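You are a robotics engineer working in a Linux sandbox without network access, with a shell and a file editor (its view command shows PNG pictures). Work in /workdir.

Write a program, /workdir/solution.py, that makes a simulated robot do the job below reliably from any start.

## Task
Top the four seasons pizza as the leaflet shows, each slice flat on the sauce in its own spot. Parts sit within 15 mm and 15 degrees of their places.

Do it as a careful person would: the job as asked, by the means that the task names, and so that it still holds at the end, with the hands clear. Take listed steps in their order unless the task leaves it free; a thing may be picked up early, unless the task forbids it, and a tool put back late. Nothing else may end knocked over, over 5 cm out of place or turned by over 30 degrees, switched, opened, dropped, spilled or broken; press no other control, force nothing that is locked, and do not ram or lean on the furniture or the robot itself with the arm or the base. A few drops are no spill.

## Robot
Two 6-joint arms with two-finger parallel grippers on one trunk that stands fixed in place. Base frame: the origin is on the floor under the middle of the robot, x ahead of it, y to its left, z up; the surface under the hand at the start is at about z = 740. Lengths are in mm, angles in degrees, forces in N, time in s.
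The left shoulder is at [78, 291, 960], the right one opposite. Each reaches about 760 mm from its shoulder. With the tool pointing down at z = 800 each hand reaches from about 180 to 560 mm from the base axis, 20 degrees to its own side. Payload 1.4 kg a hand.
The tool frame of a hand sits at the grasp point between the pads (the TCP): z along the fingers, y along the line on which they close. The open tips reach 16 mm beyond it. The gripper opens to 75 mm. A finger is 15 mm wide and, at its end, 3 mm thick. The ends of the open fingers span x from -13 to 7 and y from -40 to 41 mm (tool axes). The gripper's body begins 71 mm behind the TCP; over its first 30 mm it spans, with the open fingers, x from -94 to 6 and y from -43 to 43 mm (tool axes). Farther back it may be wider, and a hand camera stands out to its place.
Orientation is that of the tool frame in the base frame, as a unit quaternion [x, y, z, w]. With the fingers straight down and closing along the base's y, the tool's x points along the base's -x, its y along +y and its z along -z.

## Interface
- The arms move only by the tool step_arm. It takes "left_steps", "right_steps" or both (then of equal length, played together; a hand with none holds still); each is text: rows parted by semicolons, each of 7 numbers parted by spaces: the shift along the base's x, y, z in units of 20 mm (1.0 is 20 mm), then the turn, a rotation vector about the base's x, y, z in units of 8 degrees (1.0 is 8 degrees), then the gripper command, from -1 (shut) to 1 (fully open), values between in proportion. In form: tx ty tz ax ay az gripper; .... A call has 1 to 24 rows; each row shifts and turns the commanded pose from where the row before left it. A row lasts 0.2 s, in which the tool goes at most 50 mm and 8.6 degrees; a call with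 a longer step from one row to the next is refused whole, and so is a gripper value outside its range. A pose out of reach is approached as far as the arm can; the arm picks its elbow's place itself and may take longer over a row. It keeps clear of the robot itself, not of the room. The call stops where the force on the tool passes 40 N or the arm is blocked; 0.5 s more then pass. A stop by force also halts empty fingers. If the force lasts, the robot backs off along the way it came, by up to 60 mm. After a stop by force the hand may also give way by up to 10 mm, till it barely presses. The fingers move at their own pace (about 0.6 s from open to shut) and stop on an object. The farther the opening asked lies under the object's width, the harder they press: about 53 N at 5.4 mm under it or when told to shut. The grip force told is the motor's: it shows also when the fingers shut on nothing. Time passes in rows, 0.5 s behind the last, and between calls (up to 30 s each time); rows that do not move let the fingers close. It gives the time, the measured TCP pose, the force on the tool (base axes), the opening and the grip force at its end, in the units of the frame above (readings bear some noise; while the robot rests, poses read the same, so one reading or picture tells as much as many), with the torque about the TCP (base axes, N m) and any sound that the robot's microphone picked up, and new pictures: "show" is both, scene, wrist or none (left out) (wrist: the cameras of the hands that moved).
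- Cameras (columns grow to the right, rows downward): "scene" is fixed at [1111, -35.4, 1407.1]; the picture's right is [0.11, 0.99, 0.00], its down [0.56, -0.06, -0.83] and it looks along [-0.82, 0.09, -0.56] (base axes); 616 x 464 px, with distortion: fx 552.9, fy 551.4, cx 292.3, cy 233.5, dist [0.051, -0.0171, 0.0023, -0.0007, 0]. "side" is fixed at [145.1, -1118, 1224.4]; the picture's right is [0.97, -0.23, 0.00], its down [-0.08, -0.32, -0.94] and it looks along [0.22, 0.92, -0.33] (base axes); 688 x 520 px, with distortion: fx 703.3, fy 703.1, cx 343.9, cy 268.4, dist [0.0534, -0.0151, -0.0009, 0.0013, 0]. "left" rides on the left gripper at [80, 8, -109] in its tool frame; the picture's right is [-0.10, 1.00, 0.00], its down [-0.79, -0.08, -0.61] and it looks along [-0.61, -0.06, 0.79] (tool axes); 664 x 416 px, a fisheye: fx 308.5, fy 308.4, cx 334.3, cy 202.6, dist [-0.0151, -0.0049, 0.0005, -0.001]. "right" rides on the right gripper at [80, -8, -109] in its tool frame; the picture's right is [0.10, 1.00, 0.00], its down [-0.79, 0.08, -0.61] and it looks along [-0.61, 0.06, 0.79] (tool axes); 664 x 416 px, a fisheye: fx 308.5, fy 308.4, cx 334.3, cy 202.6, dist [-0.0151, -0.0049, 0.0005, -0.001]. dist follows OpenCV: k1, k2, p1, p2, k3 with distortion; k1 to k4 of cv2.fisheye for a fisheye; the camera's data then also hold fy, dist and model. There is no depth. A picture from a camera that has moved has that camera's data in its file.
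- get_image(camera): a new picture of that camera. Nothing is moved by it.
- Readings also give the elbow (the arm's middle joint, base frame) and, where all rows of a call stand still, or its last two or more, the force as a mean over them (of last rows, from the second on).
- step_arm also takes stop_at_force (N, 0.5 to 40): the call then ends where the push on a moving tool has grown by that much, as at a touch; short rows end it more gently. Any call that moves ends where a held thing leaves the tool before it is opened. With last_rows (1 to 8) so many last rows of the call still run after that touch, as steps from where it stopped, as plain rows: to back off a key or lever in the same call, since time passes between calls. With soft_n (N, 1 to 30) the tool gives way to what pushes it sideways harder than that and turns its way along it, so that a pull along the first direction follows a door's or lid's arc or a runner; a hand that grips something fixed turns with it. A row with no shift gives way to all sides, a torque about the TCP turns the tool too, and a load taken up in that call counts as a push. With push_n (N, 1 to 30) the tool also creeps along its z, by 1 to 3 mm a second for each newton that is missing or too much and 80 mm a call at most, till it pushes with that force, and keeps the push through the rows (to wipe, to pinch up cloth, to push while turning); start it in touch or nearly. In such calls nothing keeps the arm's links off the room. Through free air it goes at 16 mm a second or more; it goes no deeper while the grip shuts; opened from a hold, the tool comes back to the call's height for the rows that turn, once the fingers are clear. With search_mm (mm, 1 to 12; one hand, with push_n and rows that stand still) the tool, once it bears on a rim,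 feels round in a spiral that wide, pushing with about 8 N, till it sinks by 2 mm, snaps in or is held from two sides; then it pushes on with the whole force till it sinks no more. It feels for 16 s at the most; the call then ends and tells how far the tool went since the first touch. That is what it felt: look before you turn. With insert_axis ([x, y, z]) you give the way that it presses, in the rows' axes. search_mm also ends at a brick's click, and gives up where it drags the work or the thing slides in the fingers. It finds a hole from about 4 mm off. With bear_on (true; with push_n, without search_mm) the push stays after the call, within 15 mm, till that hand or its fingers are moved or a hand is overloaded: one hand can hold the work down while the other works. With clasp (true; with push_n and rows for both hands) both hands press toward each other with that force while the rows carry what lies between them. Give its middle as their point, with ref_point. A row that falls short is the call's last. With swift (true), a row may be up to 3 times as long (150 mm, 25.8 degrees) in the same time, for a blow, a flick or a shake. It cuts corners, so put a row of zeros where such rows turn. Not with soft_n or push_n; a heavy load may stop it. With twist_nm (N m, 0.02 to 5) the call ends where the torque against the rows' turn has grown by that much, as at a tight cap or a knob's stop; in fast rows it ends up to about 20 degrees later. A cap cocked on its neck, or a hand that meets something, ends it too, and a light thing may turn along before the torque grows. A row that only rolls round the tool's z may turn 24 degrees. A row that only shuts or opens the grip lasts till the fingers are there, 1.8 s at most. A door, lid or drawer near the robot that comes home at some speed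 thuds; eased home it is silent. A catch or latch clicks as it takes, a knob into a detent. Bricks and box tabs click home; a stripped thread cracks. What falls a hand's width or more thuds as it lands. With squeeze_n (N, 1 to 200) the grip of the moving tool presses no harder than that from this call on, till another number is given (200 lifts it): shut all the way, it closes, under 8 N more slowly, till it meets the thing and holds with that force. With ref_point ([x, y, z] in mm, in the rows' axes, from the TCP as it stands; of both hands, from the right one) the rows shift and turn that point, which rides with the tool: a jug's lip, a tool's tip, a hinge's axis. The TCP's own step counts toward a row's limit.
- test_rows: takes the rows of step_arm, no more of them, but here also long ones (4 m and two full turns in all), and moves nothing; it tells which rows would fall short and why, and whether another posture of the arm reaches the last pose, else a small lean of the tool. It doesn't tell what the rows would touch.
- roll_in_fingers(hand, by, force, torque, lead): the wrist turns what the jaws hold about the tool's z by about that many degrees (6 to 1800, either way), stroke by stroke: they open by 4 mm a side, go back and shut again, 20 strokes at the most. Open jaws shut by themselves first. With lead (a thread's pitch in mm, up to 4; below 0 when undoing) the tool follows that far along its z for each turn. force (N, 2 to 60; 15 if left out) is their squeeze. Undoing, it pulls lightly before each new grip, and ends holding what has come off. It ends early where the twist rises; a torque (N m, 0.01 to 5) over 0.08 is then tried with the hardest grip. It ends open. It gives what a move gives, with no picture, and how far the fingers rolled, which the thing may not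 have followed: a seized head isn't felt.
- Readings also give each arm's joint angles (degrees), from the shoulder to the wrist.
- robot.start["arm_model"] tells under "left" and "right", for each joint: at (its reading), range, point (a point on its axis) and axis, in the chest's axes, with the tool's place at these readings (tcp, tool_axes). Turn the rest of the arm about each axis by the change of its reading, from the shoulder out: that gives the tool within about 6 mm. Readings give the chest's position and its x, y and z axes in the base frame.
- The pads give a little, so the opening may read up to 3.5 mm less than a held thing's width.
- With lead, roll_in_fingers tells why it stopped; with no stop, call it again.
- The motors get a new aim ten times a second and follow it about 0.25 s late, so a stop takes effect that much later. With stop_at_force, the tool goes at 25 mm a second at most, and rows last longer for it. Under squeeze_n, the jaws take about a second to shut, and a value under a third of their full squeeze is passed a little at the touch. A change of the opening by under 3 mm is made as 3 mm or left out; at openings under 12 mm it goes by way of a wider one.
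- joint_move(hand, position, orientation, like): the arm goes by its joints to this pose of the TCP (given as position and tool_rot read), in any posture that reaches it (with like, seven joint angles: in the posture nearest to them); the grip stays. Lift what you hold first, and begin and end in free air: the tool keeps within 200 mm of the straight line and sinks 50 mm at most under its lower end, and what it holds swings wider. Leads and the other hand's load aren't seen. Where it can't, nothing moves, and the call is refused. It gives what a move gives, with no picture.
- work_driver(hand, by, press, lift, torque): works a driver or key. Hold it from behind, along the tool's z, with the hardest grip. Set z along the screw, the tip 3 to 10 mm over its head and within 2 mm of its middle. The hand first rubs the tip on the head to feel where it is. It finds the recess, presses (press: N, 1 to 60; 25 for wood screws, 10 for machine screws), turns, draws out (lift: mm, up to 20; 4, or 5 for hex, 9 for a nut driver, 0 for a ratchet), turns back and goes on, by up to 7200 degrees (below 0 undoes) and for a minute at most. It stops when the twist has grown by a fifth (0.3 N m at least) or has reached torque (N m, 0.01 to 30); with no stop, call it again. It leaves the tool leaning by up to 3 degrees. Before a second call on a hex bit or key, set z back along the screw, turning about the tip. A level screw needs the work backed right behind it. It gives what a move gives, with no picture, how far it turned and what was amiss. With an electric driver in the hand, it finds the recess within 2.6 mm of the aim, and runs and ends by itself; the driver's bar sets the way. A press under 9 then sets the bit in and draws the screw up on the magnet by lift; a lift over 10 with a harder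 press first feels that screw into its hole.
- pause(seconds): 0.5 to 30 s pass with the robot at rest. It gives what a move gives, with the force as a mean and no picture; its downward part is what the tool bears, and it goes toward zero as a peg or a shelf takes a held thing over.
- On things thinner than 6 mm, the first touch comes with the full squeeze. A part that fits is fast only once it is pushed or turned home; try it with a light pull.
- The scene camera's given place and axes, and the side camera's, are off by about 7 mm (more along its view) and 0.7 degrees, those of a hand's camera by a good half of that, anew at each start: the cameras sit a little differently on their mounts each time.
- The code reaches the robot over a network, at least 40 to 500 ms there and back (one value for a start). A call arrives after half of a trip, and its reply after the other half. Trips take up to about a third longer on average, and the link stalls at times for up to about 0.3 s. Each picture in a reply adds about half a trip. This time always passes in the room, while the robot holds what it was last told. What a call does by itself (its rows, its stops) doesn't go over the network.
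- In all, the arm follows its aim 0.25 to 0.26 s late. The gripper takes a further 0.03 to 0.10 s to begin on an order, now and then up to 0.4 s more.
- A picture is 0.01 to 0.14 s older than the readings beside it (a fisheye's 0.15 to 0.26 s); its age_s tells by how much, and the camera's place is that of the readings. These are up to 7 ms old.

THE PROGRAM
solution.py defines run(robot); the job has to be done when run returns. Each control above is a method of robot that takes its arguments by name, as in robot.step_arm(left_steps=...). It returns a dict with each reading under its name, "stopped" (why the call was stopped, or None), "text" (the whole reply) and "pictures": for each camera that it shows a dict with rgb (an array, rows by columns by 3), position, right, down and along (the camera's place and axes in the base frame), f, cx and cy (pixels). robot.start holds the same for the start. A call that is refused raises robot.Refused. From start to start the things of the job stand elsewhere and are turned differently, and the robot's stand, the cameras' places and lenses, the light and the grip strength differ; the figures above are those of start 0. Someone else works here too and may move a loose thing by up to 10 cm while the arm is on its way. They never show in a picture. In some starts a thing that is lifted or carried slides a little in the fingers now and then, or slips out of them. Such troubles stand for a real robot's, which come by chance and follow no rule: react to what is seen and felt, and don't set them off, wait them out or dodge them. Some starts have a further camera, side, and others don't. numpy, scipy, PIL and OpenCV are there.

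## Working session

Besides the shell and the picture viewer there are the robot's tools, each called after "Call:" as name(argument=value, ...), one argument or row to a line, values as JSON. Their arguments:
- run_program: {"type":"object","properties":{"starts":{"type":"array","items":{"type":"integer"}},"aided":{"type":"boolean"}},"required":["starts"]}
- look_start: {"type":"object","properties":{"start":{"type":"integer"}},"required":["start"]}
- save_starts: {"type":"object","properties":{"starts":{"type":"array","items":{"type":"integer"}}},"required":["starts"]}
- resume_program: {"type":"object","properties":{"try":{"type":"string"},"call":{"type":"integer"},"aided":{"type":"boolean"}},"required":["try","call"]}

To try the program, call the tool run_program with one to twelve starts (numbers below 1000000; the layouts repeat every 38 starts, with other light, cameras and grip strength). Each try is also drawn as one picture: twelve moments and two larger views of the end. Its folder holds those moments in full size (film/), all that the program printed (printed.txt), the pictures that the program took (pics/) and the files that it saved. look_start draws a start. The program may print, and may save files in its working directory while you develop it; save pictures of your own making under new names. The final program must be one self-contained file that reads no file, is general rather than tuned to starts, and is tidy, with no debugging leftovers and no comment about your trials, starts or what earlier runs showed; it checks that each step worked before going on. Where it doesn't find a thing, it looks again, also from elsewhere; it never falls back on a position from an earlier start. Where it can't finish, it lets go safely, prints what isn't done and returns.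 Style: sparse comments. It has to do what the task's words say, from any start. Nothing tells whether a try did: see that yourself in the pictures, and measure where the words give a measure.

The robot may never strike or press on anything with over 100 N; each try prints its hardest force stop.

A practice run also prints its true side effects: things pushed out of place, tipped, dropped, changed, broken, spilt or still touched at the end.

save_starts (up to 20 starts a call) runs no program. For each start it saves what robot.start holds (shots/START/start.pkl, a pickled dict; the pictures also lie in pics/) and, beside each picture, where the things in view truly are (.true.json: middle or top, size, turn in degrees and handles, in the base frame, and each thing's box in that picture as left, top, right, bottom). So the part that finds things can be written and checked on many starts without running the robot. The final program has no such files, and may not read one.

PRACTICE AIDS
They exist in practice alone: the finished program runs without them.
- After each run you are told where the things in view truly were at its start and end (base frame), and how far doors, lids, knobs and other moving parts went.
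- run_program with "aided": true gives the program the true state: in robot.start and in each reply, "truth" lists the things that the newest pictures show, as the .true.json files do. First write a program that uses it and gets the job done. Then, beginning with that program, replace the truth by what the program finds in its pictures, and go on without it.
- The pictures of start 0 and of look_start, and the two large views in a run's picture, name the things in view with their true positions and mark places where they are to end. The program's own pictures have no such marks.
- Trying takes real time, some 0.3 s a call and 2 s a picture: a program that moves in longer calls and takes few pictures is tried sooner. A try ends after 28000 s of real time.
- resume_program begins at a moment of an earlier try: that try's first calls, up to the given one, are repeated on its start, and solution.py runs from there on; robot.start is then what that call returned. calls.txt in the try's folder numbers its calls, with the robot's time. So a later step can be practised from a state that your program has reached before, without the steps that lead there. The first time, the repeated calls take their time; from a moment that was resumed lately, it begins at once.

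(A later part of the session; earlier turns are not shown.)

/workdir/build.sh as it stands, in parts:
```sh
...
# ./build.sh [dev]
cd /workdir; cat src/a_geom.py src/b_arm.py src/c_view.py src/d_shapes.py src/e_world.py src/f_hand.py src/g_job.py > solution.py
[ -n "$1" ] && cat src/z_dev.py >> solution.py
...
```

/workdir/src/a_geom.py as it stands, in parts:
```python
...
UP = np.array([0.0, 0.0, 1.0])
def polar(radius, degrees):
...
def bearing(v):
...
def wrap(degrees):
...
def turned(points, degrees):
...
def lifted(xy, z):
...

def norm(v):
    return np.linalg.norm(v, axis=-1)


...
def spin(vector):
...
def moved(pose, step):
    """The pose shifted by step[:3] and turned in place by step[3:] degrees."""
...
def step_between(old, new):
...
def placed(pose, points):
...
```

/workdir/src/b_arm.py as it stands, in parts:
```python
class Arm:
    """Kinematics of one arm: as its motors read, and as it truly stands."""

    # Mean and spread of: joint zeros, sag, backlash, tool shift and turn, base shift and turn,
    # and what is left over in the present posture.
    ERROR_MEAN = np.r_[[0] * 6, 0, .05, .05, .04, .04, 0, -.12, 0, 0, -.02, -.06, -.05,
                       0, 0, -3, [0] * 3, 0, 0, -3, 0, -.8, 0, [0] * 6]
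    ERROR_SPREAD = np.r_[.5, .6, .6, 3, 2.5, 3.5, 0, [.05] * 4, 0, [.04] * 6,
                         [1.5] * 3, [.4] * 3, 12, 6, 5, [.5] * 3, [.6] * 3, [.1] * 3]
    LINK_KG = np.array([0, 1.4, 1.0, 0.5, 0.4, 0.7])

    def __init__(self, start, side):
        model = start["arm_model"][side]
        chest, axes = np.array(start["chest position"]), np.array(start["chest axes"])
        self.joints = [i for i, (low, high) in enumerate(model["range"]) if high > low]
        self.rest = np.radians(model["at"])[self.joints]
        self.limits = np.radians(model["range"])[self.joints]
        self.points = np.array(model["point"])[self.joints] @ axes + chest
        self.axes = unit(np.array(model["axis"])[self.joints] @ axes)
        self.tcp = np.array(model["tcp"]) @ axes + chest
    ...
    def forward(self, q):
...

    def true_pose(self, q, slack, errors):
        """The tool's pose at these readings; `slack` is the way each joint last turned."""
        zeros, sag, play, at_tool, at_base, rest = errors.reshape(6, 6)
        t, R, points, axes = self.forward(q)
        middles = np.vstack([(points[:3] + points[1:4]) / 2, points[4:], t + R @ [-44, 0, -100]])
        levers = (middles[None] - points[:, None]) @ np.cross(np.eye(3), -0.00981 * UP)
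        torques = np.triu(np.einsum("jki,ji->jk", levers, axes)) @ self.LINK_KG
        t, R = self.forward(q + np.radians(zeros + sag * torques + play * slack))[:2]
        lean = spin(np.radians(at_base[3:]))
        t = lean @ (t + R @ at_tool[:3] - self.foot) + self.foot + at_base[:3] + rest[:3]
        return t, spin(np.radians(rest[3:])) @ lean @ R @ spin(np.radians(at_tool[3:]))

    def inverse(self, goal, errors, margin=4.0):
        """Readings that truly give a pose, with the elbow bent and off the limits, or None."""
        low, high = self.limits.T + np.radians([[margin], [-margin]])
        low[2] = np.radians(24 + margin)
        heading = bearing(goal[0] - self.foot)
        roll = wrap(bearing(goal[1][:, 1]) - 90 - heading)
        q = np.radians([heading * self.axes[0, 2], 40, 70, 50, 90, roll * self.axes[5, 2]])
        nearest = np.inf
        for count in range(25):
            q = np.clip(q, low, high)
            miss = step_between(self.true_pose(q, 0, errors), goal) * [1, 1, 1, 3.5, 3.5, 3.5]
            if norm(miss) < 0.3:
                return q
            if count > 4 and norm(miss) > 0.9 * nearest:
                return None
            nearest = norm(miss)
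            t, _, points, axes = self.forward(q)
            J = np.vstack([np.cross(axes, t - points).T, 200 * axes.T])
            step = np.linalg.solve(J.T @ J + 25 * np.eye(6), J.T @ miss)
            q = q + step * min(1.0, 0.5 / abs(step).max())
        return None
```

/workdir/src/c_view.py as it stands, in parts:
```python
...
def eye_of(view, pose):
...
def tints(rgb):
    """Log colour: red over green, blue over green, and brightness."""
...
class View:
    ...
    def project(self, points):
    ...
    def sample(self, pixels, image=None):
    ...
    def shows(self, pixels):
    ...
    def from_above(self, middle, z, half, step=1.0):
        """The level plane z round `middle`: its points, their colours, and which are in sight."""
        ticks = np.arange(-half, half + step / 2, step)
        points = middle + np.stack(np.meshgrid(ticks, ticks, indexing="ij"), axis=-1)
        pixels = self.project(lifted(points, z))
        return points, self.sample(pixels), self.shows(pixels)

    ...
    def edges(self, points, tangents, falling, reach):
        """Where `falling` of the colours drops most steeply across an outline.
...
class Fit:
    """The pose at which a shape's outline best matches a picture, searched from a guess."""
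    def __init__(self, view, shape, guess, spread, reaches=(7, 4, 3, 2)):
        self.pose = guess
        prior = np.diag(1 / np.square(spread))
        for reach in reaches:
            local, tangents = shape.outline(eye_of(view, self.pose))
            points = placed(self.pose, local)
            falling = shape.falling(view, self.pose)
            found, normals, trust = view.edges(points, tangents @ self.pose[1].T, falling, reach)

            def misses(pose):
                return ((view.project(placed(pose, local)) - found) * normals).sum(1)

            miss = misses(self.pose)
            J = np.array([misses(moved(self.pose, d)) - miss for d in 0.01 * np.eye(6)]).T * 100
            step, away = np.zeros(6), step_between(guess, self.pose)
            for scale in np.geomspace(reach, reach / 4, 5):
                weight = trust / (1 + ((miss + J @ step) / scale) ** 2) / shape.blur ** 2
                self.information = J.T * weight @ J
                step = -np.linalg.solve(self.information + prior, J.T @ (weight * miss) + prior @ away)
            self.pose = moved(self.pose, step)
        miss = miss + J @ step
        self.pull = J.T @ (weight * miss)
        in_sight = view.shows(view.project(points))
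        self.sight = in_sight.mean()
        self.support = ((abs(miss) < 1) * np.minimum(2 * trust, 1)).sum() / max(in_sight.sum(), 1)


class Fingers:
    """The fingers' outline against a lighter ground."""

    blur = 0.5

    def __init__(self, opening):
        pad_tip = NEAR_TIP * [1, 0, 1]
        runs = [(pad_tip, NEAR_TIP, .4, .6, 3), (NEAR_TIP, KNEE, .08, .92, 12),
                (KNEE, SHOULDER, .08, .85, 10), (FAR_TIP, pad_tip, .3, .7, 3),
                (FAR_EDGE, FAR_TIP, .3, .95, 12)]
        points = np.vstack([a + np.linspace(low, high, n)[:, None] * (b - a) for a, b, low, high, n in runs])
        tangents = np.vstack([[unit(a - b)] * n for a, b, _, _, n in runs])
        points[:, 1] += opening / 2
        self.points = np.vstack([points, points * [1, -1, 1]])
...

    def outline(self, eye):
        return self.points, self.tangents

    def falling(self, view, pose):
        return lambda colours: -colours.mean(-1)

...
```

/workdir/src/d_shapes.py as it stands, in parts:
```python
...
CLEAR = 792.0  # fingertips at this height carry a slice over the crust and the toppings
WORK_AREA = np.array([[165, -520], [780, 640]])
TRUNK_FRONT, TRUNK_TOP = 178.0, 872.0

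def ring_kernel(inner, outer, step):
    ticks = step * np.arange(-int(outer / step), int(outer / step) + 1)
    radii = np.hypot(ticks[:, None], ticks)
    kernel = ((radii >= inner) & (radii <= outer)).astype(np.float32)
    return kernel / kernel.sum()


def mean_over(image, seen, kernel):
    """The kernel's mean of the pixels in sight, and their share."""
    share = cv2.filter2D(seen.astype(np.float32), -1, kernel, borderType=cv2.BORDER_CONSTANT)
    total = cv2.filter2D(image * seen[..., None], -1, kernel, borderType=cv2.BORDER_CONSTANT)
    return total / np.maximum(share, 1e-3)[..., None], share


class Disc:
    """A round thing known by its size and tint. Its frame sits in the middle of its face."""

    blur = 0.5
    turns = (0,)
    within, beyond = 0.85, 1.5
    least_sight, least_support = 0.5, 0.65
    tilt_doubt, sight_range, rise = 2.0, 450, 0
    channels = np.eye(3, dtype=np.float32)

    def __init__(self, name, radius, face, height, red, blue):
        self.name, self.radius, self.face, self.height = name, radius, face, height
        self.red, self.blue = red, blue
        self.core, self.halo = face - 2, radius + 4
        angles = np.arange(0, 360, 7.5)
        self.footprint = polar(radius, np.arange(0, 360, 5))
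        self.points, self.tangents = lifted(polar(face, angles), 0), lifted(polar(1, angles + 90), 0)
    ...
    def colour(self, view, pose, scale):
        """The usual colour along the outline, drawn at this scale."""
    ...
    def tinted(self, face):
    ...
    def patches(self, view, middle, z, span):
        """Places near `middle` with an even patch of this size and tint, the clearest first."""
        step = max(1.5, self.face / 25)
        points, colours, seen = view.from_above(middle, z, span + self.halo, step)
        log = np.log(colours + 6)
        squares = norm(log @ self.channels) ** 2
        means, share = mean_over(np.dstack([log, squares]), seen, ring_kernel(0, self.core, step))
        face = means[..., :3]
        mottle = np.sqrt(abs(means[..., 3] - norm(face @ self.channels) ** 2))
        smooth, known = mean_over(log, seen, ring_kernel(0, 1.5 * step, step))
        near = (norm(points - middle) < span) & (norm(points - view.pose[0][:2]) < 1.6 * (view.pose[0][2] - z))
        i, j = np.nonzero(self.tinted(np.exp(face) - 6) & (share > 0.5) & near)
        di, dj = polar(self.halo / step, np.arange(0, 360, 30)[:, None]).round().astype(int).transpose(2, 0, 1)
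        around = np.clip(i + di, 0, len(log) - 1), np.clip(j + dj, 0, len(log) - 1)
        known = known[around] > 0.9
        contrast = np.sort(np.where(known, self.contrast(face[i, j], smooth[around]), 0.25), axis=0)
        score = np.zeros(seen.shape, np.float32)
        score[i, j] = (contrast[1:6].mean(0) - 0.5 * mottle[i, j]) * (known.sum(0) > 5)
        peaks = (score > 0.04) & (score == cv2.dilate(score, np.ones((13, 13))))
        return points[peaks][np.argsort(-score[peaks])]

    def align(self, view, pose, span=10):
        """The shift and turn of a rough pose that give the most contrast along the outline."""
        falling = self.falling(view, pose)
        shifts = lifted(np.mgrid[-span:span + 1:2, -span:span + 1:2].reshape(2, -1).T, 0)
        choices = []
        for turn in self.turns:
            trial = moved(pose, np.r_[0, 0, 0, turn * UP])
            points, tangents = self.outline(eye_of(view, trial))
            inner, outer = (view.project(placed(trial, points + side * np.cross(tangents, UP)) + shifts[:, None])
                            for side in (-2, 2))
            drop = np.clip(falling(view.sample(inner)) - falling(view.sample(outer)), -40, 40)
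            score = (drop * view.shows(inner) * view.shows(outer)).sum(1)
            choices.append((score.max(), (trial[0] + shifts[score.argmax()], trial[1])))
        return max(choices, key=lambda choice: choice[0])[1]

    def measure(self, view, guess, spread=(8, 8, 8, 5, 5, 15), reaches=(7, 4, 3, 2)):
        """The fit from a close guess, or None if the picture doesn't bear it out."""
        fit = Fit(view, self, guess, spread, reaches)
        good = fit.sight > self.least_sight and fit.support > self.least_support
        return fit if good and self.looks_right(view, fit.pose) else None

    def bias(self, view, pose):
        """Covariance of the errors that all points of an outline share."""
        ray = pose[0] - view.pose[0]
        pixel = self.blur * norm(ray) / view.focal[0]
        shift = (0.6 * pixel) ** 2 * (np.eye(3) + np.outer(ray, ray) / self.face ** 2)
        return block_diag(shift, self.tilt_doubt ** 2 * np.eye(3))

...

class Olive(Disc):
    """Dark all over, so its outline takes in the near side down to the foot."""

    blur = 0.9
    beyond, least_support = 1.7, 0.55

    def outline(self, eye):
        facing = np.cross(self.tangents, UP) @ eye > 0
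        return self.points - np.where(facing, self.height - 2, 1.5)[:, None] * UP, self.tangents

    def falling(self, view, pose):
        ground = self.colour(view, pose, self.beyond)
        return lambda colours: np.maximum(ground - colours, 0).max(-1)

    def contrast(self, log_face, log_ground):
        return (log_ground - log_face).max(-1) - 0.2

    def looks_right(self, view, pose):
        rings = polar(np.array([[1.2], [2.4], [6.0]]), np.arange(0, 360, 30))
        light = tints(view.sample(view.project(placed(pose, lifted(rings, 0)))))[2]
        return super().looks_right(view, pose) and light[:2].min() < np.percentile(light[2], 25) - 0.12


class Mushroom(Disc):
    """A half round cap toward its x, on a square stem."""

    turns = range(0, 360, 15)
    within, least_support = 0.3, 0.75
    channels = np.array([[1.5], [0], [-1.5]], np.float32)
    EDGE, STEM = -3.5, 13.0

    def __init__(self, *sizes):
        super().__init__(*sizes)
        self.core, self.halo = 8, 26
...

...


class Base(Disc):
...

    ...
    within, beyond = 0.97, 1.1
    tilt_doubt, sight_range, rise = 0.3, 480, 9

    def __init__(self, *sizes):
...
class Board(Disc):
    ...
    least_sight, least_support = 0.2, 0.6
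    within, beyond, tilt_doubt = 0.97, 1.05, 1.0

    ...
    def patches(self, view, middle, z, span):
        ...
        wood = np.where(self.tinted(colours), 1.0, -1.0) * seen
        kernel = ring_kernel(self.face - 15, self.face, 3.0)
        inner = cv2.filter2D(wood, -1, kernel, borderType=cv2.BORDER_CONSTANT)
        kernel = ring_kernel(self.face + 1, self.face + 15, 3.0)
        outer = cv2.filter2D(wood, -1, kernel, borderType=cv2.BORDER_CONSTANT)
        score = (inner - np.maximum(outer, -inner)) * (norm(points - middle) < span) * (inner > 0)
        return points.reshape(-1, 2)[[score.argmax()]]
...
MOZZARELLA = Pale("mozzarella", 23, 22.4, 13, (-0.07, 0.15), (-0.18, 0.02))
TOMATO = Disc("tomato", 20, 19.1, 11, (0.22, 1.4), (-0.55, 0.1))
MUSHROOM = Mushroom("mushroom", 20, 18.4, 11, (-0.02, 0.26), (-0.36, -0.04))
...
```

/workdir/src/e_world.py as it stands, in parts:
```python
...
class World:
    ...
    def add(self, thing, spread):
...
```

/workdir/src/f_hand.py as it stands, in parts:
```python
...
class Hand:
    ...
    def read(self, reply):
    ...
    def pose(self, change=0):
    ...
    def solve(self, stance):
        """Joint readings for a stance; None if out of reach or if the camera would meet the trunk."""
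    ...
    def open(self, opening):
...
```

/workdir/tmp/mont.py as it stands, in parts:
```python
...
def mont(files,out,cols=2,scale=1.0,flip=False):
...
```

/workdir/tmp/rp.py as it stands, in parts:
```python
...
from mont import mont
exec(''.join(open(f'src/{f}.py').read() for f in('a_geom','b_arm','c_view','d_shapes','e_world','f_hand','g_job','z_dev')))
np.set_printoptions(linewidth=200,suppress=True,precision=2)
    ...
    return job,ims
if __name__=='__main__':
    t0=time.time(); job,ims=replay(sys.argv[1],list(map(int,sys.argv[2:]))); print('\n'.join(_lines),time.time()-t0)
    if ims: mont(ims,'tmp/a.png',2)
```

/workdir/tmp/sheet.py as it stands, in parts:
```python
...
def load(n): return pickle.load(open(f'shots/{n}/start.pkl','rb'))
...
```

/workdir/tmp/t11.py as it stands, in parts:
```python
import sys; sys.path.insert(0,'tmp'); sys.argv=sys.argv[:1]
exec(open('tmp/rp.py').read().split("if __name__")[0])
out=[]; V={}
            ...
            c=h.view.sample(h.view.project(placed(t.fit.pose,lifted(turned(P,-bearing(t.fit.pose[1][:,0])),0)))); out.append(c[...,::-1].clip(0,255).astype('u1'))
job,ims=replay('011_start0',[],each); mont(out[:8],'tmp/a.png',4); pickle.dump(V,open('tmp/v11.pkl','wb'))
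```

Call:
run_program(
  starts=[0,1,2],
)

```text
start 0: the program ran to its end; ended at 73 s after 47 calls; force stops 0; side effects: none; picture: runs/012_start0/film.png
truly, at the start (base frame, mm): pizza base middle [367.0, 39.0, 761.0], turned -46.0 degrees; mozzarella slice middle [512.0, -208.0, 750.0], turned -84.0 degrees; tomato slice middle [356.0, 400.0, 749.0], turned 167.0 degrees; tomato slice middle [471.0, 380.0, 749.0], turned 60.0 degrees; tomato slice middle [225.0, 417.0, 745.0], turned -84.0 degrees; mushroom slice middle [308.0, 306.0, 749.0], turned -96.0 degrees; mushroom slice middle [387.0, 297.0, 749.0], turned -96.0 degrees; mushroom slice middle [467.0, 288.0, 749.0], turned -96.0 degrees; courgette slice middle [342.0, -307.0, 749.0], turned -84.0 degrees; courgette slice middle [422.0, -298.0, 749.0], turned -84.0 degrees; courgette slice middle [501.0, -289.0, 749.0], turned -84.0 degrees; olive ring middle [294.0, -231.0, 749.0], turned -84.0 degrees; olive ring middle [343.0, -226.0, 749.0], turned -84.0 degrees; olive ring middle [393.0, -220.0, 749.0], turned -84.0 degrees; olive ring middle [443.0, -215.0, 749.0], turned -84.0 degrees; round pizza board middle [433.0, 51.0, 746.0], turned -102.0 degrees
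truly, at the end (base frame, mm): pizza base middle [367.0, 39.0, 761.0], turned -46.0 degrees; mozzarella slice middle [512.0, -208.0, 750.0], turned -84.0 degrees; tomato slice middle [356.0, 400.0, 749.0], turned 167.0 degrees; tomato slice middle [471.0, 380.0, 749.0], turned 60.0 degrees; tomato slice middle [225.0, 417.0, 745.0], turned -84.0 degrees; mushroom slice middle [308.0, 306.0, 749.0], turned -96.0 degrees; mushroom slice middle [387.0, 297.0, 749.0], turned -96.0 degrees; mushroom slice middle [467.0, 288.0, 749.0], turned -96.0 degrees; courgette slice middle [342.0, -307.0, 749.0], turned -84.0 degrees; courgette slice middle [422.0, -298.0, 749.0], turned -84.0 degrees; courgette slice middle [501.0, -289.0, 749.0], turned -84.0 degrees; olive ring middle [294.0, -231.0, 749.0], turned -84.0 degrees; olive ring middle [343.0, -226.0, 749.0], turned -84.0 degrees; olive ring middle [393.0, -220.0, 749.0], turned -84.0 degrees; olive ring middle [443.0, -215.0, 749.0], turned -84.0 degrees; round pizza board middle [433.0, 51.0, 746.0], turned -102.0 degrees
no truth calls 48 pics 1 real 234

start 1: the program ran to its end; ended at 85 s after 47 calls; force stops 0; side effects: none; picture: runs/012_start1/film.png
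truly, at the start (base frame, mm): pizza base middle [533.0, -85.0, 761.0], turned 130.0 degrees; mozzarella slice middle [601.0, -233.0, 750.0], turned -83.0 degrees; tomato slice middle [436.0, 349.0, 749.0], turned -46.0 degrees; tomato slice middle [555.0, 416.0, 745.0], turned 93.0 degrees; tomato slice middle [457.0, 419.0, 745.0], turned -165.0 degrees; mushroom slice middle [400.0, 251.0, 749.0], turned -90.0 degrees; mushroom slice middle [480.0, 251.0, 749.0], turned -90.0 degrees; mushroom slice middle [560.0, 251.0, 749.0], turned -90.0 degrees; courgette slice middle [433.0, -335.0, 749.0], turned -83.0 degrees; courgette slice middle [512.0, -325.0, 749.0], turned -83.0 degrees; courgette slice middle [591.0, -315.0, 749.0], turned -83.0 degrees; olive ring middle [383.0, -261.0, 749.0], turned -83.0 degrees; olive ring middle [432.0, -255.0, 749.0], turned -83.0 degrees; olive ring middle [482.0, -248.0, 749.0], turned -83.0 degrees; olive ring middle [531.0, -242.0, 749.0], turned -83.0 degrees; thumb nut middle [426.0, 564.0, 748.0], turned 180.0 degrees
truly, at the end (base frame, mm): pizza base middle [533.0, -85.0, 761.0], turned 130.0 degrees; mozzarella slice middle [601.0, -233.0, 750.0], turned -83.0 degrees; tomato slice middle [436.0, 349.0, 749.0], turned -46.0 degrees; tomato slice middle [555.0, 416.0, 745.0], turned 93.0 degrees; tomato slice middle [457.0, 419.0, 745.0], turned -165.0 degrees; mushroom slice middle [400.0, 251.0, 749.0], turned -90.0 degrees; mushroom slice middle [480.0, 251.0, 749.0], turned -90.0 degrees; mushroom slice middle [560.0, 251.0, 749.0], turned -90.0 degrees; courgette slice middle [433.0, -335.0, 749.0], turned -83.0 degrees; courgette slice middle [512.0, -325.0, 749.0], turned -83.0 degrees; courgette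 slice middle [591.0, -315.0, 749.0], turned -83.0 degrees; olive ring middle [383.0, -261.0, 749.0], turned -83.0 degrees; olive ring middle [432.0, -255.0, 749.0], turned -83.0 degrees; olive ring middle [482.0, -248.0, 749.0], turned -83.0 degrees; olive ring middle [531.0, -242.0, 749.0], turned -83.0 degrees; round pizza board middle [526.0, 5.0, 746.0], turned -97.0 degrees
no truth calls 48 pics 1 real 269

start 2: the program ran to its end; ended at 73 s after 47 calls; force stops 0; side effects: none; picture: runs/012_start2/film.png
truly, at the start (base frame, mm): pizza base middle [505.0, 125.0, 761.0], turned 69.0 degrees; mozzarella slice middle [563.0, -132.0, 750.0], turned -96.0 degrees; tomato slice middle [601.0, 512.0, 745.0], turned 91.0 degrees; tomato slice middle [533.0, 436.0, 749.0], turned -26.0 degrees; tomato slice middle [605.0, 383.0, 745.0], turned 8.0 degrees; mushroom slice middle [350.0, 351.0, 749.0], turned -90.0 degrees; mushroom slice middle [430.0, 351.0, 749.0], turned -90.0 degrees; mushroom slice middle [510.0, 351.0, 749.0], turned -90.0 degrees; courgette slice middle [375.0, -193.0, 749.0], turned -96.0 degrees; courgette slice middle [455.0, -201.0, 749.0], turned -96.0 degrees; courgette slice middle [535.0, -210.0, 749.0], turned -96.0 degrees; olive ring middle [344.0, -110.0, 749.0], turned -96.0 degrees; olive ring middle [394.0, -115.0, 749.0], turned -96.0 degrees; olive ring middle [443.0, -120.0, 749.0], turned -96.0 degrees; olive ring middle [493.0, -125.0, 749.0], turned -96.0 degrees; bread tray middle [380.0, -535.0, 755.0], turned -90.0 degrees
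truly, at the end (base frame, mm): pizza base middle [505.0, 125.0, 761.0], turned 69.0 degrees; mozzarella slice middle [563.0, -132.0, 750.0], turned -96.0 degrees; tomato slice middle [601.0, 512.0, 745.0], turned 91.0 degrees; tomato slice middle [533.0, 436.0, 749.0], turned -26.0 degrees; tomato slice middle [605.0, 383.0, 745.0], turned 8.0 degrees; mushroom slice middle [350.0, 351.0, 749.0], turned -90.0 degrees; mushroom slice middle [430.0, 351.0, 749.0], turned -90.0 degrees; mushroom slice middle [510.0, 351.0, 749.0], turned -90.0 degrees; courgette slice middle [375.0, -193.0, 749.0], turned -96.0 degrees; courgette slice middle [455.0, -201.0, 749.0], turned -96.0 degrees; courgette slice middle [535.0, -210.0, 749.0], turned -96.0 degrees; olive ring middle [344.0, -110.0, 749.0], turned -96.0 degrees; olive ring middle [394.0, -115.0, 749.0], turned -96.0 degrees; olive ring middle [443.0, -120.0, 749.0], turned -96.0 degrees; olive ring middle [493.0, -125.0, 749.0], turned -96.0 degrees; round pizza board middle [446.0, 135.0, 746.0], turned -91.0 degrees
no truth calls 48 pics 1 real 235
```

```bash
cd /workdir; ls runs
```

```text
002_start1
004_start0
005_start0
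006_start0
006_start14
006_start5
007_start0
008_start0
009_start0
010_start0
011_start0
012_start0
012_start1
012_start2
```

```bash
cd /workdir; cat > tmp/fr2.py <<'E'
import sys,pickle; sys.path.insert(0,'tmp')
exec(''.join(open(f'src/{f}.py').read() for f in('a_geom','b_arm')))
np.set_printoptions(linewidth=200,suppress=True,precision=2)
def ik(A,q,goal):
    for _ in range(6):
        t,R,P,X=A.forward(q); J=np.vstack([np.cross(X,t-P).T,X.T*57.3]); q=q+np.linalg.solve(J,step_between((t,R),goal))
    return q
for run in sys.argv[1:]:
    L=pickle.load(open(f'runs/{run}/log.pkl','rb')); s0=L[0][2]; s='right'; T=pickle.load(open(f'runs/{run}/times.pkl','rb'))
    A=Arm(s0,s); rd=lambda r:(np.array(r[s+'_position']),Rotation.from_quat(r[s+'_tool_rot']).as_matrix()); cmd=rd(s0); lc=A.rest; lt=0
    for i,(n,kw,r) in enumerate(L):
        if s+'_steps' not in kw: continue
        rows=kw[s+'_steps'].split(';')
        for a in rows: cmd=moved(cmd,np.array(a.split()[:6],float)*[20,20,20,8,8,8])
        q0=np.radians(r[s+'_joint angles'])[A.joints]; qc=ik(A,q0,cmd)
        print(i,len(rows),'%.1f/%.1f'%(r['time']-lt,T[i]-T[i-1]),np.degrees(qc-lc)[:4],'lag',np.degrees(qc-q0)[:4],step_between(rd(r),cmd).round(1))
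        lc=qc; lt=r['time']
    p=L[-1][2]; print(p.keys(),{k:v for k,v in p['pictures'][s].items() if k!='rgb'})
E
python3 tmp/fr2.py 012_start0; python3 tmp/fr2.py 012_start1 | sed -n '1,24p'
```

```text
1 11 2.9/8.1 [-19.47  27.24   0.72 -42.13] lag [-0.27  0.45 -0.26 -0.47] [ 2.2 -0.4 -2.3  0.4 -0.1  0.3]
2 1 0.9/2.4 [-0. -0.  0. -0.] lag [-0.27  0.55 -0.26 -0.37] [ 2.2 -0.4 -2.4  0.4 -0.1  0.3]
3 2 1.0/3.0 [ 0.  0.  0. -0.] lag [-0.27  0.45 -0.26 -0.37] [ 2.1 -0.3 -2.4  0.4 -0.1  0.3]
4 3 1.5/3.7 [ 0.33  0.32 -0.05 -0.27] lag [-0.04  0.28 -0.1  -0.55] [ 1.9  0.8 -1.8  0.5 -0.2  0.2]
5 3 1.3/4.4 [-0.21  0.56 -0.89  0.32] lag [-0.25  0.34 -0.29 -0.22] [ 1.9  0.1 -1.2  0.5 -0.1  0.2]
6 3 1.2/3.3 [-0.12  0.37 -0.73  0.36] lag [-0.16  0.41 -0.32  0.04] [ 0.5 -0.3 -1.4  0.4  0.3  0.3]
7 3 1.3/3.2 [ 0.26 -0.56  0.94 -0.38] lag [-0.1  -0.15  0.52 -0.24] [-1.8  0.7 -1.   0.4  0.2  0.2]
8 1 0.8/2.5 [0. 0. 0. 0.] lag [-0.1  -0.15  0.52 -0.24] [-1.7  0.7 -1.   0.4  0.2  0.2]
9 3 1.3/2.4 [ 0.24 -0.03  0.35 -0.32] lag [ 0.04 -0.19  0.47 -0.35] [-0.9  1.4 -0.5  0.5  0.   0.1]
10 3 1.2/4.4 [-0.26 -0.1   0.33 -0.23] lag [-0.03 -0.29  0.4  -0.48] [-0.1  0.6  0.4  0.4 -0.2  0.3]
11 3 1.3/3.4 [-0.13 -0.57  0.64 -0.08] lag [-0.16 -0.66  0.34 -0.36] [ 0.6  0.5  3.1  0.6 -0.5  0.3]
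12 3 1.3/3.7 [ 0.02 -0.54  0.24  0.3 ] lag [-0.14 -0.6   0.38 -0.06] [-0.6  0.2  2.7  0.5 -0.1  0.2]
13 1 0.8/2.5 [0. 0. 0. 0.] lag [-0.14 -0.6   0.38 -0.06] [-0.6  0.2  2.7  0.5 -0.1  0.2]
14 9 2.5/6.8 [ 0.1   0.62 -1.16  0.54] lag [-0.04 -0.08 -0.18  0.08] [ 1.2  0.1  1.6  0.1 -0.1 -0.1]
15 9 2.5/7.9 [-0.22 -0.62  0.4   0.22] lag [-0.06 -0.09 -0.28  0.2 ] [ 0.4  0.1  1.2  0.  -0.1 -0.1]
16 9 2.4/7.4 [-0.29 -0.14  0.07  0.07] lag [-0.05 -0.03 -0.41  0.37] [ 0.5 -0.6  1.4 -0.1 -0.1 -0.2]
17 9 2.5/6.4 [ 0.04  0.17 -0.91  0.74] lag [-0.1   0.04 -0.33  0.21] [ 1.4 -0.6  1.   0.1 -0.1  0.1]
18 1 0.9/3.1 [-0.  0. -0.  0.] lag [-0.    0.04 -0.33  0.21] [ 1.1 -0.1  1.3  0.1 -0.2  0.1]
19 7 2.0/6.1 [ 0.09 -0.56  1.05 -0.48] lag [-0.01  0.08 -0.28  0.23] [0.4 0.4 0.6 0.  0.  0. ]
20 7 2.1/5.6 [ 0.17 -0.7   0.7  -0.  ] lag [-0.04 -0.12 -0.28  0.22] [ 0.6  0.3  1.9  0.  -0.1  0. ]
21 7 2.0/4.8 [-0.19 -0.11 -0.3   0.41] lag [ 0.06 -0.03 -0.18  0.03] [ 0.3  0.5  0.9  0.  -0.1  0. ]
22 7 2.1/6.4 [ 0.01 -0.11 -0.18  0.29] lag [-0.03  0.06 -0.26  0.12] [ 0.6 -0.1  0.7  0.  -0.1 -0.2]
23 1 0.8/3.0 [ 0.  0.  0. -0.] lag [-0.03  0.06 -0.16  0.12] [ 0.6 -0.1  0.7  0.  -0.1 -0.2]
24 10 2.7/8.7 [ 29.41  10.52 -18.72   7.95] lag [ 0.18  0.38 -0.08  0.07] [-1.4  0.5 -2.7 -0.4  0.1  0.2]
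25 1 0.9/5.0 [ 0. -0.  0. -0.] lag [ 0.08  0.38 -0.08  0.17] [-1.1 -0.  -2.9 -0.3  0.2  0.1]
26 2 1.0/4.5 [0. 0. 0. 0.] lag [ 0.08  0.38 -0.08  0.17] [-1.1 -0.  -2.9 -0.3  0.2  0.1]
27 3 1.3/5.3 [ 0.33 -0.16  0.04  0.12] lag [ 0.31  0.22  0.06 -0.01] [-1.9  0.9 -2.1 -0.3  0.1  0.1]
28 3 1.3/5.1 [-0.29 -0.08 -0.27  0.35] lag [ 0.11  0.14 -0.11  0.14] [-0.5  0.2 -0.6 -0.3  0.1  0.1]
29 3 1.3/5.3 [-0.08 -0.95  1.25 -0.3 ] lag [ 0.13 -0.51  0.24 -0.05] [ 0.3  0.7  3.6  0.1 -0.4  0.1]
30 3 1.2/5.9 [ 0.03  0.86 -1.54  0.68] lag [ 0.07  0.25 -0.4   0.12] [ 0.7  1.1 -0.3 -0.1 -0.1  0.1]
31 1 0.9/3.4 [0. 0. 0. 0.] lag [ 0.07  0.25 -0.4   0.12] [ 0.7  1.1 -0.3 -0.1 -0.1  0.1]
32 3 1.2/5.1 [-0.16 -0.86  1.37 -0.51] lag [ 0.01 -0.51  0.17  0.01] [ 0.3  0.1  3.2  0.1 -0.4  0.1]
33 3 1.3/5.1 [ 0.08  0.71 -0.99  0.28] lag [ 0.09  0.2  -0.42  0.3 ] [ 0.3  0.4  0.3 -0.1 -0.1  0.1]
34 3 1.3/4.2 [ 0.2  -0.31  0.14  0.17] lag [ 0.09 -0.11 -0.27  0.36] [-0.2  0.4  1.9 -0.1 -0.1 -0. ]
35 3 1.2/4.4 [-0.4   0.21 -0.36  0.15] lag [-0.11  0.1  -0.54  0.42] [ 1.  -0.3  1.3  0.  -0.1  0.1]
36 1 0.9/2.0 [0. 0. 0. 0.] lag [-0.11  0.1  -0.54  0.42] [ 1.  -0.3  1.3  0.  -0.1  0.1]
37 9 2.5/7.9 [-0.22  0.39 -0.84  0.45] lag [-0.03  0.19 -0.78  0.67] [ 0.5  0.2  1.7 -0.1 -0.   0.1]
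38 9 2.4/7.4 [ 0.31 -0.55  0.43  0.12] lag [-0.02  0.03 -0.44  0.38] [ 0.1  0.5  1.6  0.  -0.  -0.1]
39 9 2.5/8.0 [ 0.06  0.8  -1.68  0.88] lag [ 0.04  0.23 -0.42  0.37] [ 0.1  0.4 -0.1 -0.1  0.2 -0.1]
40 9 2.5/6.9 [ 0.26  0.06  0.29 -0.35] lag [-0.01 -0.01 -0.33  0.22] [ 0.1  0.5  1.5  0.  -0.  -0. ]
41 1 0.8/2.7 [0. 0. 0. 0.] lag [-0.01 -0.01 -0.33  0.22] [ 0.2  0.5  1.4  0.  -0.  -0.1]
42 7 2.1/6.4 [-0.38 -0.16 -0.16  0.32] lag [-0.09  0.13  0.11 -0.06] [ 0.  -0.9 -1.4 -0.1  0.2 -0.1]
43 7 2.0/6.8 [ 0.09 -0.51  1.2  -0.68] lag [-0.    0.31 -0.19  0.05] [ 0.1  0.1 -1.6 -0.1  0.2 -0.1]
44 7 2.1/6.9 [-0.26 -0.07  0.28 -0.2 ] lag [-0.06  0.04 -0.32  0.05] [ 0.8  0.8  1.1  0.3 -0.1 -0.2]
45 7 2.0/7.7 [ 0.1  -0.85  1.66 -0.81] lag [ 0.04  0.09 -0.36  0.24] [ 0.7  0.5  0.9  0.  -0.  -0. ]
46 1 0.9/2.2 [-0.  0.  0. -0.] lag [ 0.04  0.19 -0.36  0.24] [ 0.6  0.4  0.6  0.  -0.  -0. ]
dict_keys(['stopped', 'text', 'taken', 'pictures']) {'position': array([354.1, -57.8, 920.1]), 'right': array([-0.71,  0.7 , -0.01]), 'down': array([0.42, 0.45, 0.79]), 'along': array([ 0.56,  0.56, -0.61]), 'f': 308.5, 'cx': 334.3, 'cy': 202.6, 'fy': 308.4, 'dist': array([-0.02, -0.  ,  0.  , -0.  ]), 'model': 'fisheye', 'age_s': 0.204}
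1 13 3.4/9.3 [ 46.02  38.59 -19.81 -32.69] lag [ 0.16  0.77 -0.81  0.27] [ 1.7  1.3 -1.8 -0.1  0.1 -0.2]
2 1 1.2/2.8 [0. 0. 0. 0.] lag [ 0.16  0.77 -0.81  0.27] [ 1.7  1.2 -1.8 -0.1  0.1 -0.2]
3 2 1.2/3.1 [-0. -0.  0. -0.] lag [ 0.16  0.67 -0.81  0.27] [ 1.7  1.2 -1.9 -0.1  0.1 -0.2]
4 3 1.5/5.0 [ 0.33  0.32 -0.05 -0.27] lag [ 0.09  0.59 -0.56 -0.  ] [ 1.2  0.3 -2.3 -0.1  0.1 -0.2]
5 3 1.5/3.9 [-0.21  0.56 -0.89  0.32] lag [-0.02  0.55 -0.84  0.42] [ 1.7 -0.7 -1.  -0.1  0.1 -0.2]
6 3 1.5/3.6 [-0.12  0.37 -0.73  0.36] lag [-0.04  0.62 -0.57  0.28] [ 0.7 -0.9 -2.1 -0.1  0.4 -0.1]
7 3 1.5/3.9 [ 0.26 -0.56  0.94 -0.38] lag [0.02 0.06 0.16 0.1 ] [-1.1 -0.3 -0.9 -0.1  0.2 -0.2]
8 1 1.0/3.2 [0. 0. 0. 0.] lag [0.02 0.06 0.16 0.1 ] [-1.1 -0.3 -0.8 -0.1  0.2 -0.2]
9 3 1.5/2.9 [ 0.24 -0.03  0.35 -0.32] lag [ 0.16  0.03  0.02 -0.11] [ 0.2  0.9  0.  -0.1 -0.2 -0.2]
10 3 1.5/4.6 [-0.26 -0.11  0.33 -0.23] lag [-0.   -0.08  0.35 -0.34] [-0.3 -0.5 -0.5 -0.1 -0.2 -0.1]
11 3 1.5/4.5 [-0.13 -0.57  0.64 -0.08] lag [-0.13 -0.45  0.29 -0.22] [ 0.9 -1.5  2.2 -0.1 -0.5 -0.1]
12 3 1.5/4.7 [ 0.02 -0.54  0.24  0.3 ] lag [-0.01 -0.38  0.13  0.08] [ 0.3 -1.   2.4 -0.1 -0.3 -0.1]
13 1 1.0/3.0 [0. 0. 0. 0.] lag [-0.01 -0.38  0.13  0.08] [ 0.3 -1.   2.4 -0.1 -0.3 -0.1]
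14 9 2.8/8.6 [ 0.1   0.62 -1.16  0.54] lag [-0.01 -0.06 -0.03  0.22] [-0.4  0.   0.4  0.   0.1 -0.1]
15 9 2.7/8.9 [-0.22 -0.62  0.4   0.22] lag [-0.13  0.02 -0.33  0.14] [ 1.4  0.1  1.2  0.1 -0.2  0.1]
16 9 2.7/7.2 [-0.29 -0.14  0.07  0.07] lag [-0.12 -0.02  0.04 -0.19] [ 0.5 -0.6 -0.4  0.1 -0.2  0.1]
17 9 2.6/7.5 [ 0.04  0.17 -0.91  0.74] lag [-0.08  0.15 -0.08 -0.05] [ 0.4 -0.7 -0.7  0.   0.  -0.1]
18 1 1.1/2.6 [0. 0. 0. 0.] lag [-0.08  0.15 -0.08 -0.05] [ 0.4 -0.6 -0.9  0.   0.  -0.1]
19 7 2.4/6.4 [ 0.09 -0.56  1.05 -0.48] lag [-0.09 -0.21  0.27 -0.33] [ 0.3 -0.7  0.6  0.2 -0.2 -0.2]
20 7 2.3/6.3 [ 0.17 -0.7   0.7  -0.01] lag [ 0.08 -0.01 -0.33  0.26] [ 0.5  0.8  0.9  0.1  0.  -0.1]
21 7 2.2/7.2 [-0.19 -0.11 -0.3   0.41] lag [-0.11 -0.12  0.17 -0.23] [-0.1 -0.7 -0.   0.2 -0.1 -0.2]
22 7 2.4/6.6 [ 0.01 -0.11 -0.18  0.29] lag [-0.1  -0.03  0.19 -0.14] [-0.2 -0.1 -0.4  0.1 -0.1 -0.1]
23 1 1.1/5.5 [0. 0. 0. 0.] lag [-0.1  -0.03  0.19 -0.14] [-0.2 -0.1 -0.4  0.1 -0.1 -0.1]
24 10 2.9/11.3 [ 29.39  10.54 -18.75   7.96] lag [0.19 0.21 0.24 0.02] [-2.4 -0.2 -2.6 -0.2  0.4  0.6]
```

```bash
cd /workdir; python3 - <<'E'
def sub(path, *pairs):
    s=open(path).read()
    for a,b in pairs:
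        assert s.count(a)==1,(path,a,s.count(a))
        s=s.replace(a,b)
    open(path,'w').write(s)
sub('src/b_arm.py',
("""    LINK_KG = np.array([0, 1.4, 1.0, 0.5, 0.4, 0.7])
""","""    LINK_KG = np.array([0, 1.4, 1.0, 0.5, 0.4, 0.7])
    STICKING = np.array([0.11, 0.42, 0.36, 0.22, 0.12, 0.15])  # degrees by which joints trail their aim
"""),
("""    def true_pose(self""","""    def slopes(self, q):
        \"\"\"The tool's shift and turn for a degree of each joint.\"\"\"
        t, _, points, axes = self.forward(q)
        return np.vstack([np.radians(np.cross(axes, t - points).T), axes.T])

    def true_pose(self"""),
("""    def inverse(self, goal, errors, margin=4.0):""","""    def inverse(self, goal, slack, errors, margin):"""),
("""        nearest = np.inf
""","""        nearest, weights = np.inf, np.repeat([1, 3.5], 3)
"""),
("""self.true_pose(q, 0, errors), goal) * [1, 1, 1, 3.5, 3.5, 3.5]""","""self.true_pose(q, slack, errors), goal) * weights"""),
("""            t, _, points, axes = self.forward(q)
            J = np.vstack([np.cross(axes, t - points).T, 200 * axes.T])
""","""            J = np.degrees(self.slopes(q)) * weights[:, None]
"""))
sub('src/c_view.py',
("""            local, tangents = shape.outline(eye_of(view, self.pose))
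            points = placed(self.pose, local)
            falling = shape.falling(view, self.pose)
            found, normals, trust = view.edges(points, tangents @ self.pose[1].T, falling, reach)
""","""            local, found, normals, trust = shape.match(view, self.pose, reach)
"""),
("view.shows(view.project(points))","view.shows(view.project(placed(self.pose, local)))"),
("""class Fingers:
    \"\"\"The fingers' outline against a lighter ground.\"\"\"

    blur = 0.5

""","""class Outlined:
    \"\"\"A shape known by `points` on its outline, their `tangents`, and what is `falling` across it.\"\"\"

    blur = 0.5

    def outline(self, eye):
        return self.points, self.tangents

    def match(self, view, pose, reach):
        points, tangents = self.outline(eye_of(view, pose))
        return points, *view.edges(placed(pose, points), tangents @ pose[1].T, self.falling(view, pose), reach)


class Fingers(Outlined):
"""),
("""    def outline(self, eye):
        return self.points, self.tangents

    def falling(self, view, pose):
        return lambda colours: -colours""","""    def falling(self, view, pose):
        return lambda colours: -colours"""),
("""        ticks = np.arange(-half, half + step / 2, step)
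        points = middle + np.stack(np.meshgrid(ticks, ticks, indexing="ij"), axis=-1)
""","""        points = middle + square(half, step)
"""))
sub('src/a_geom.py',("""def norm(v):""","""def square(half, step):
    ticks = step * np.arange(-int(half / step), int(half / step) + 1)
    return np.stack(np.meshgrid(ticks, ticks, indexing="ij"), axis=-1)


def norm(v):"""))
sub('src/d_shapes.py',
("TRUNK_FRONT, TRUNK_TOP = 178.0, 872.0","TRUNK_EDGE = np.array([150.0, 840.0])  # x and z"),
("""    ticks = step * np.arange(-int(outer / step), int(outer / step) + 1)
    radii = np.hypot(ticks[:, None], ticks)
""","""    radii = norm(square(outer, step))
"""),
("""def mean_over(image""","""def filtered(image, kernel):
    return cv2.filter2D(image.astype(np.float32), -1, kernel, borderType=cv2.BORDER_CONSTANT)


def peaks(score, least):
    \"\"\"Rows and columns of the local maxima, the highest first.\"\"\"
    score = score.astype(np.float32)
    rows, columns = np.nonzero((score > least) & (score == cv2.dilate(score, np.ones((13, 13)))))
    order = np.argsort(-score[rows, columns])
    return rows[order], columns[order]


def mean_over(image"""),
("""    share = cv2.filter2D(seen.astype(np.float32), -1, kernel, borderType=cv2.BORDER_CONSTANT)
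    total = cv2.filter2D(image * seen[..., None], -1, kernel, borderType=cv2.BORDER_CONSTANT)
    return total / np.maximum""","""    share = filtered(seen, kernel)
    return filtered(image * seen[..., None], kernel) / np.maximum"""),
("class Disc:","class Disc(Outlined):"),
("""    blur = 0.5
    turns = (0,)
""","""    turns = (0,)
"""),
("    tilt_doubt, sight_range, rise = 2.0, 450, 0\n","    turn_doubt, sight_range, rise = (2.0, 2.0, 100.0), 450, 0\n"),
("""    def outline(self, eye):
        return self.points, self.tangents

""",""),
("""        peaks = (score > 0.04) & (score == cv2.dilate(score, np.ones((13, 13))))
        return points[peaks][np.argsort(-score[peaks])]
""","""        return points[peaks(score, 0.04)]
"""),
("lifted(np.mgrid[-span:span + 1:2, -span:span + 1:2].reshape(2, -1).T, 0)","lifted(square(span, 2).reshape(-1, 2), 0)"),
("self.tilt_doubt ** 2 * np.eye(3)","np.diag(np.square(self.turn_doubt))"),
("    within, least_support = 0.3, 0.75\n","    within, least_support, turn_doubt = 0.3, 0.75, (2.0, 2.0, 2.0)\n"),
("    tilt_doubt, sight_range, rise = 0.3, 480, 9\n","    turn_doubt, sight_range, rise = (0.3, 0.3, 0.3), 480, 9\n"),
("within, beyond, tilt_doubt = 0.97, 1.05, 1.0","within, beyond = 0.97, 1.05"),
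("""        kernel = ring_kernel(self.face - 15, self.face, 3.0)
        inner = cv2.filter2D(wood, -1, kernel, borderType=cv2.BORDER_CONSTANT)
        kernel = ring_kernel(self.face + 1, self.face + 15, 3.0)
        outer = cv2.filter2D(wood, -1, kernel, borderType=cv2.BORDER_CONSTANT)
""","""        inner = filtered(wood, ring_kernel(self.face - 15, self.face, 3.0))
        outer = filtered(wood, ring_kernel(self.face + 1, self.face + 15, 3.0))
"""),
("""class Olive(Disc):""","""class Seeds:
    \"\"\"The five seed chambers in a tomato's face.\"\"\"

    blur = 0.4
    YELLOW = np.array([-0.2, 1.0, -0.8], np.float32)
    CHAMBER, TURNS = np.array([10.4, 0]), np.arange(0, 360, 72)

    def __init__(self):
        inner = square(5.5, 0.25)
        seeds = sum(np.exp(-norm(inner - seed) ** 2 / 2.5) for seed in ([-0.5, 2.45], [-0.5, -2.45], [1.85, 0]))
        self.template = (seeds + 0.25 * (norm(inner) < 4.8)).astype(np.float32)
        self.grids = lifted([turned(self.CHAMBER + square(9, 0.25), turn) for turn in self.TURNS], 0)
        self.points = lifted(polar(self.CHAMBER[0], np.repeat(self.TURNS, 2)), 0)

    def match(self, view, pose, reach):
        found, scores = [], []
        for pixels in view.project(placed(pose, self.grids)):
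            score = cv2.matchTemplate(view.sample(pixels) @ self.YELLOW, self.template, cv2.TM_CCOEFF_NORMED)
            row, column = np.add(np.unravel_index(score.argmax(), score.shape), len(self.template) // 2)
            found += [pixels[row, column]] * 2
            scores += [score.max()] * 2
        trust = np.clip((np.array(scores) - 0.4) / 0.3, 0, 1) * view.shows(found)
        return self.points, np.array(found), np.tile(np.eye(2), (5, 1)), trust

    def rosettes(self, view, middle, z, span):
        \"\"\"Places and turns at which a ring shows five even beats of yellow.\"\"\"
        points, colours, seen = view.from_above(middle, z, span + 25)
        yellow = (colours @ self.YELLOW)[..., None]
        fine, coarse = (mean_over(yellow, seen, ring_kernel(0, radius, 1))[0][..., 0] for radius in (3, 7))
        beats, ring = (fine - coarse) * seen, ring_kernel(8, 13, 1)
        phases = polar(1, 5 * bearing(square(13, 1)))
        wave = np.dstack([filtered(beats, ring * phases[..., k]) for k in (0, 1)])
        score = norm(wave) * np.sqrt(2 / (filtered(beats ** 2, ring) + 2))
        best = peaks(score * (norm(points - middle) < span), 0.5)
        return zip(points[best], bearing(wave[best]) / 5)


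class Tomato(Disc):
    \"\"\"Its outline is lost against the sauce, where only its seeds tell.\"\"\"

    SEEDS = Seeds()

    def looks_right(self, view, pose):
        face, ground = (tints(self.colour(view, pose, scale))[0] for scale in (self.within, self.beyond))
        return super().looks_right(view, pose) and ground < min(0.35, face - 0.15)

    def by_seeds(self, view, pose, span, spread, tries):
        for place, turn in list(self.SEEDS.rosettes(view, pose[0][:2], pose[0][2], span))[:tries]:
            turn = wrap(5 * (turn - bearing(pose[1][:, 0]))) / 5
            guess = lifted(place, pose[0][2]), pose[1] @ spin(UP * np.radians(turn))
            fit = Fit(view, self.SEEDS, guess, spread, (4, 3, 3))
            if fit.sight > self.least_sight and fit.support > 0.75 and self.tinted(self.colour(view, fit.pose, 0.85)):
                yield fit

    def measure(self, view, guess, spread=LOOSE):
        return next(self.by_seeds(view, guess, 8, spread, 1), None) or super().measure(view, guess, spread)

    def search(self, view, middle, z, span, tries=4):
        yield from self.by_seeds(view, (lifted(middle, z), np.eye(3)), min(span, 250), LOOSE, tries)
        yield from super().search(view, middle, z, span, tries)


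class Olive(Disc):"""),
("spread=(8, 8, 8, 5, 5, 15)","spread=LOOSE"),
("WORK_AREA =","LOOSE = (8, 8, 8, 5, 5, 15)  # how far a fit may stray from its guess: shift and turn\nWORK_AREA ="),
('TOMATO = Disc(','TOMATO = Tomato('))
E
cat > tmp/t12.py <<'E'
import sys; sys.path.insert(0,'tmp'); sys.argv=sys.argv[:1]
exec(open('tmp/rp.py').read().split("if __name__")[0].replace("'d_shapes','e_world','f_hand','g_job','z_dev'","'d_shapes'"))
V=pickle.load(open('tmp/v11.pkl','rb'))
for i,(v,T,things) in V.items():
    if i>215: break
    off=next(([10,-8] for _ in [0]),0); out=[]
    for t in T:
        if 'toma' not in t['name']: continue
        X=lifted(np.array(t['centre'][:2])+off,t['centre'][2]+6); D=norm(X-v.pose[0]); s=v.shows(v.project(X+TOMATO.points)).mean()
        if s<.3 and D>170: continue
        f=next(TOMATO.by_seeds(v,(X,np.eye(3)),25,LOOSE,2),None); g=next(Disc.search(TOMATO,v,X[:2],X[2],25,0),None)
        o=Fit(v,TOMATO,f.pose,LOOSE) if f else None
        out.append('D%d z%d s%.1f '%(D,X[2],s)+('%s t%.0f/%d sup%.1f o%.1f%%'%((f.pose[0]-X).round().astype(int).tolist(),np.degrees(np.arccos(f.pose[1][2,2])),t['tilt'],f.support,(norm(f.pose[0]-v.pose[0])/norm(o.pose[0]-v.pose[0])-1)*100) if f else 'MISS'))
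    if out: print(i,' | '.join(out))
E
python3 tmp/t12.py
```

```text
3 D312 z755 s1.0 MISS | D281 z751 s1.0 MISS
5 D236 z755 s0.7 MISS | D272 z755 s0.9 MISS
9 D736 z755 s0.4 MISS
13 D537 z751 s1.0 MISS
17 D286 z755 s0.5 MISS | D328 z755 s1.0 MISS
29 D286 z755 s0.6 MISS | D315 z755 s1.0 MISS
46 D721 z755 s0.7 MISS | D737 z755 s0.4 MISS
81 D437 z755 s0.4 MISS | D472 z751 s1.0 MISS
92 D434 z755 s0.4 MISS | D469 z751 s1.0 MISS
96 D133 z755 s0.0 MISS | D165 z755 s1.0 MISS
99 D164 z755 s0.8 MISS | D162 z755 s1.0 MISS
102 D134 z755 s0.0 MISS | D165 z755 s1.0 MISS
105 D165 z755 s0.8 MISS | D164 z755 s1.0 MISS
112 D146 z755 s1.0 MISS | D146 z755 s1.0 MISS
124 D139 z788 s0.6 MISS
134 D139 z807 s0.6 MISS
144 D152 z779 s1.0 MISS
146 D163 z755 s1.0 MISS | D191 z751 s1.0 MISS
149 D161 z755 s1.0 MISS | D169 z751 s0.5 MISS
152 D162 z755 s1.0 MISS | D190 z751 s1.0 MISS
155 D162 z755 s1.0 MISS | D180 z751 s1.0 MISS
168 D145 z755 s1.0 MISS | D164 z751 s1.0 MISS
181 D139 z788 s0.6 MISS | D139 z771 s1.0 MISS
191 D156 z779 s1.0 MISS | D146 z771 s1.0 MISS
193 D165 z751 s1.0 MISS
196 D169 z751 s1.0 MISS
199 D165 z751 s1.0 MISS
203 D146 z751 s1.0 MISS
206 D186 z751 s1.0 MISS
208 D180 z751 s1.0 MISS
211 D159 z751 s1.0 MISS
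214 D186 z751 s1.0 MISS
```

```bash
cd /workdir; cat > tmp/t13.py <<'E'
import sys; sys.path.insert(0,'tmp'); sys.argv=sys.argv[:1]
exec(open('tmp/rp.py').read().split("if __name__")[0].replace("'d_shapes','e_world','f_hand','g_job','z_dev'","'d_shapes'"))
V=pickle.load(open('tmp/v11.pkl','rb')); S=TOMATO.SEEDS; ims=[]
for i,k in((203,0),(112,0),(124,0),(191,0)):
    v,T,things=V[i]
    X=min((lifted(np.array(t['centre'][:2])+[10,-8],t['centre'][2]+6) for t in T if 'toma' in t['name']),key=lambda X:norm(X-v.pose[0]))
    R=list(S.rosettes(v,X[:2],X[2],25)); print(i,X,R)
    p,c,s=v.from_above(X[:2],X[2],30,.25); y=c@S.YELLOW; ims+= [c[...,::-1].clip(0,255).astype('u1'),np.dstack([(y*3+100).clip(0,255).astype('u1')]*3)]
    for place,turn in R[:1]:
        g=lifted(place,X[2]),spin(UP*np.radians(turn)); print(S.match(v,g,3)[3]); f=Fit(v,S,g,LOOSE,(4,3,3)); print(f.pose[0],f.sight,f.support)
mont(ims,'tmp/a.png',4)
E
rm -f tmp/a.png; python3 tmp/t13.py
```

```text
203 [235. 409. 751.] []
112 [481. 372. 755.] []
124 [471.  75. 788.] []
191 [453.  86. 771.] []
```

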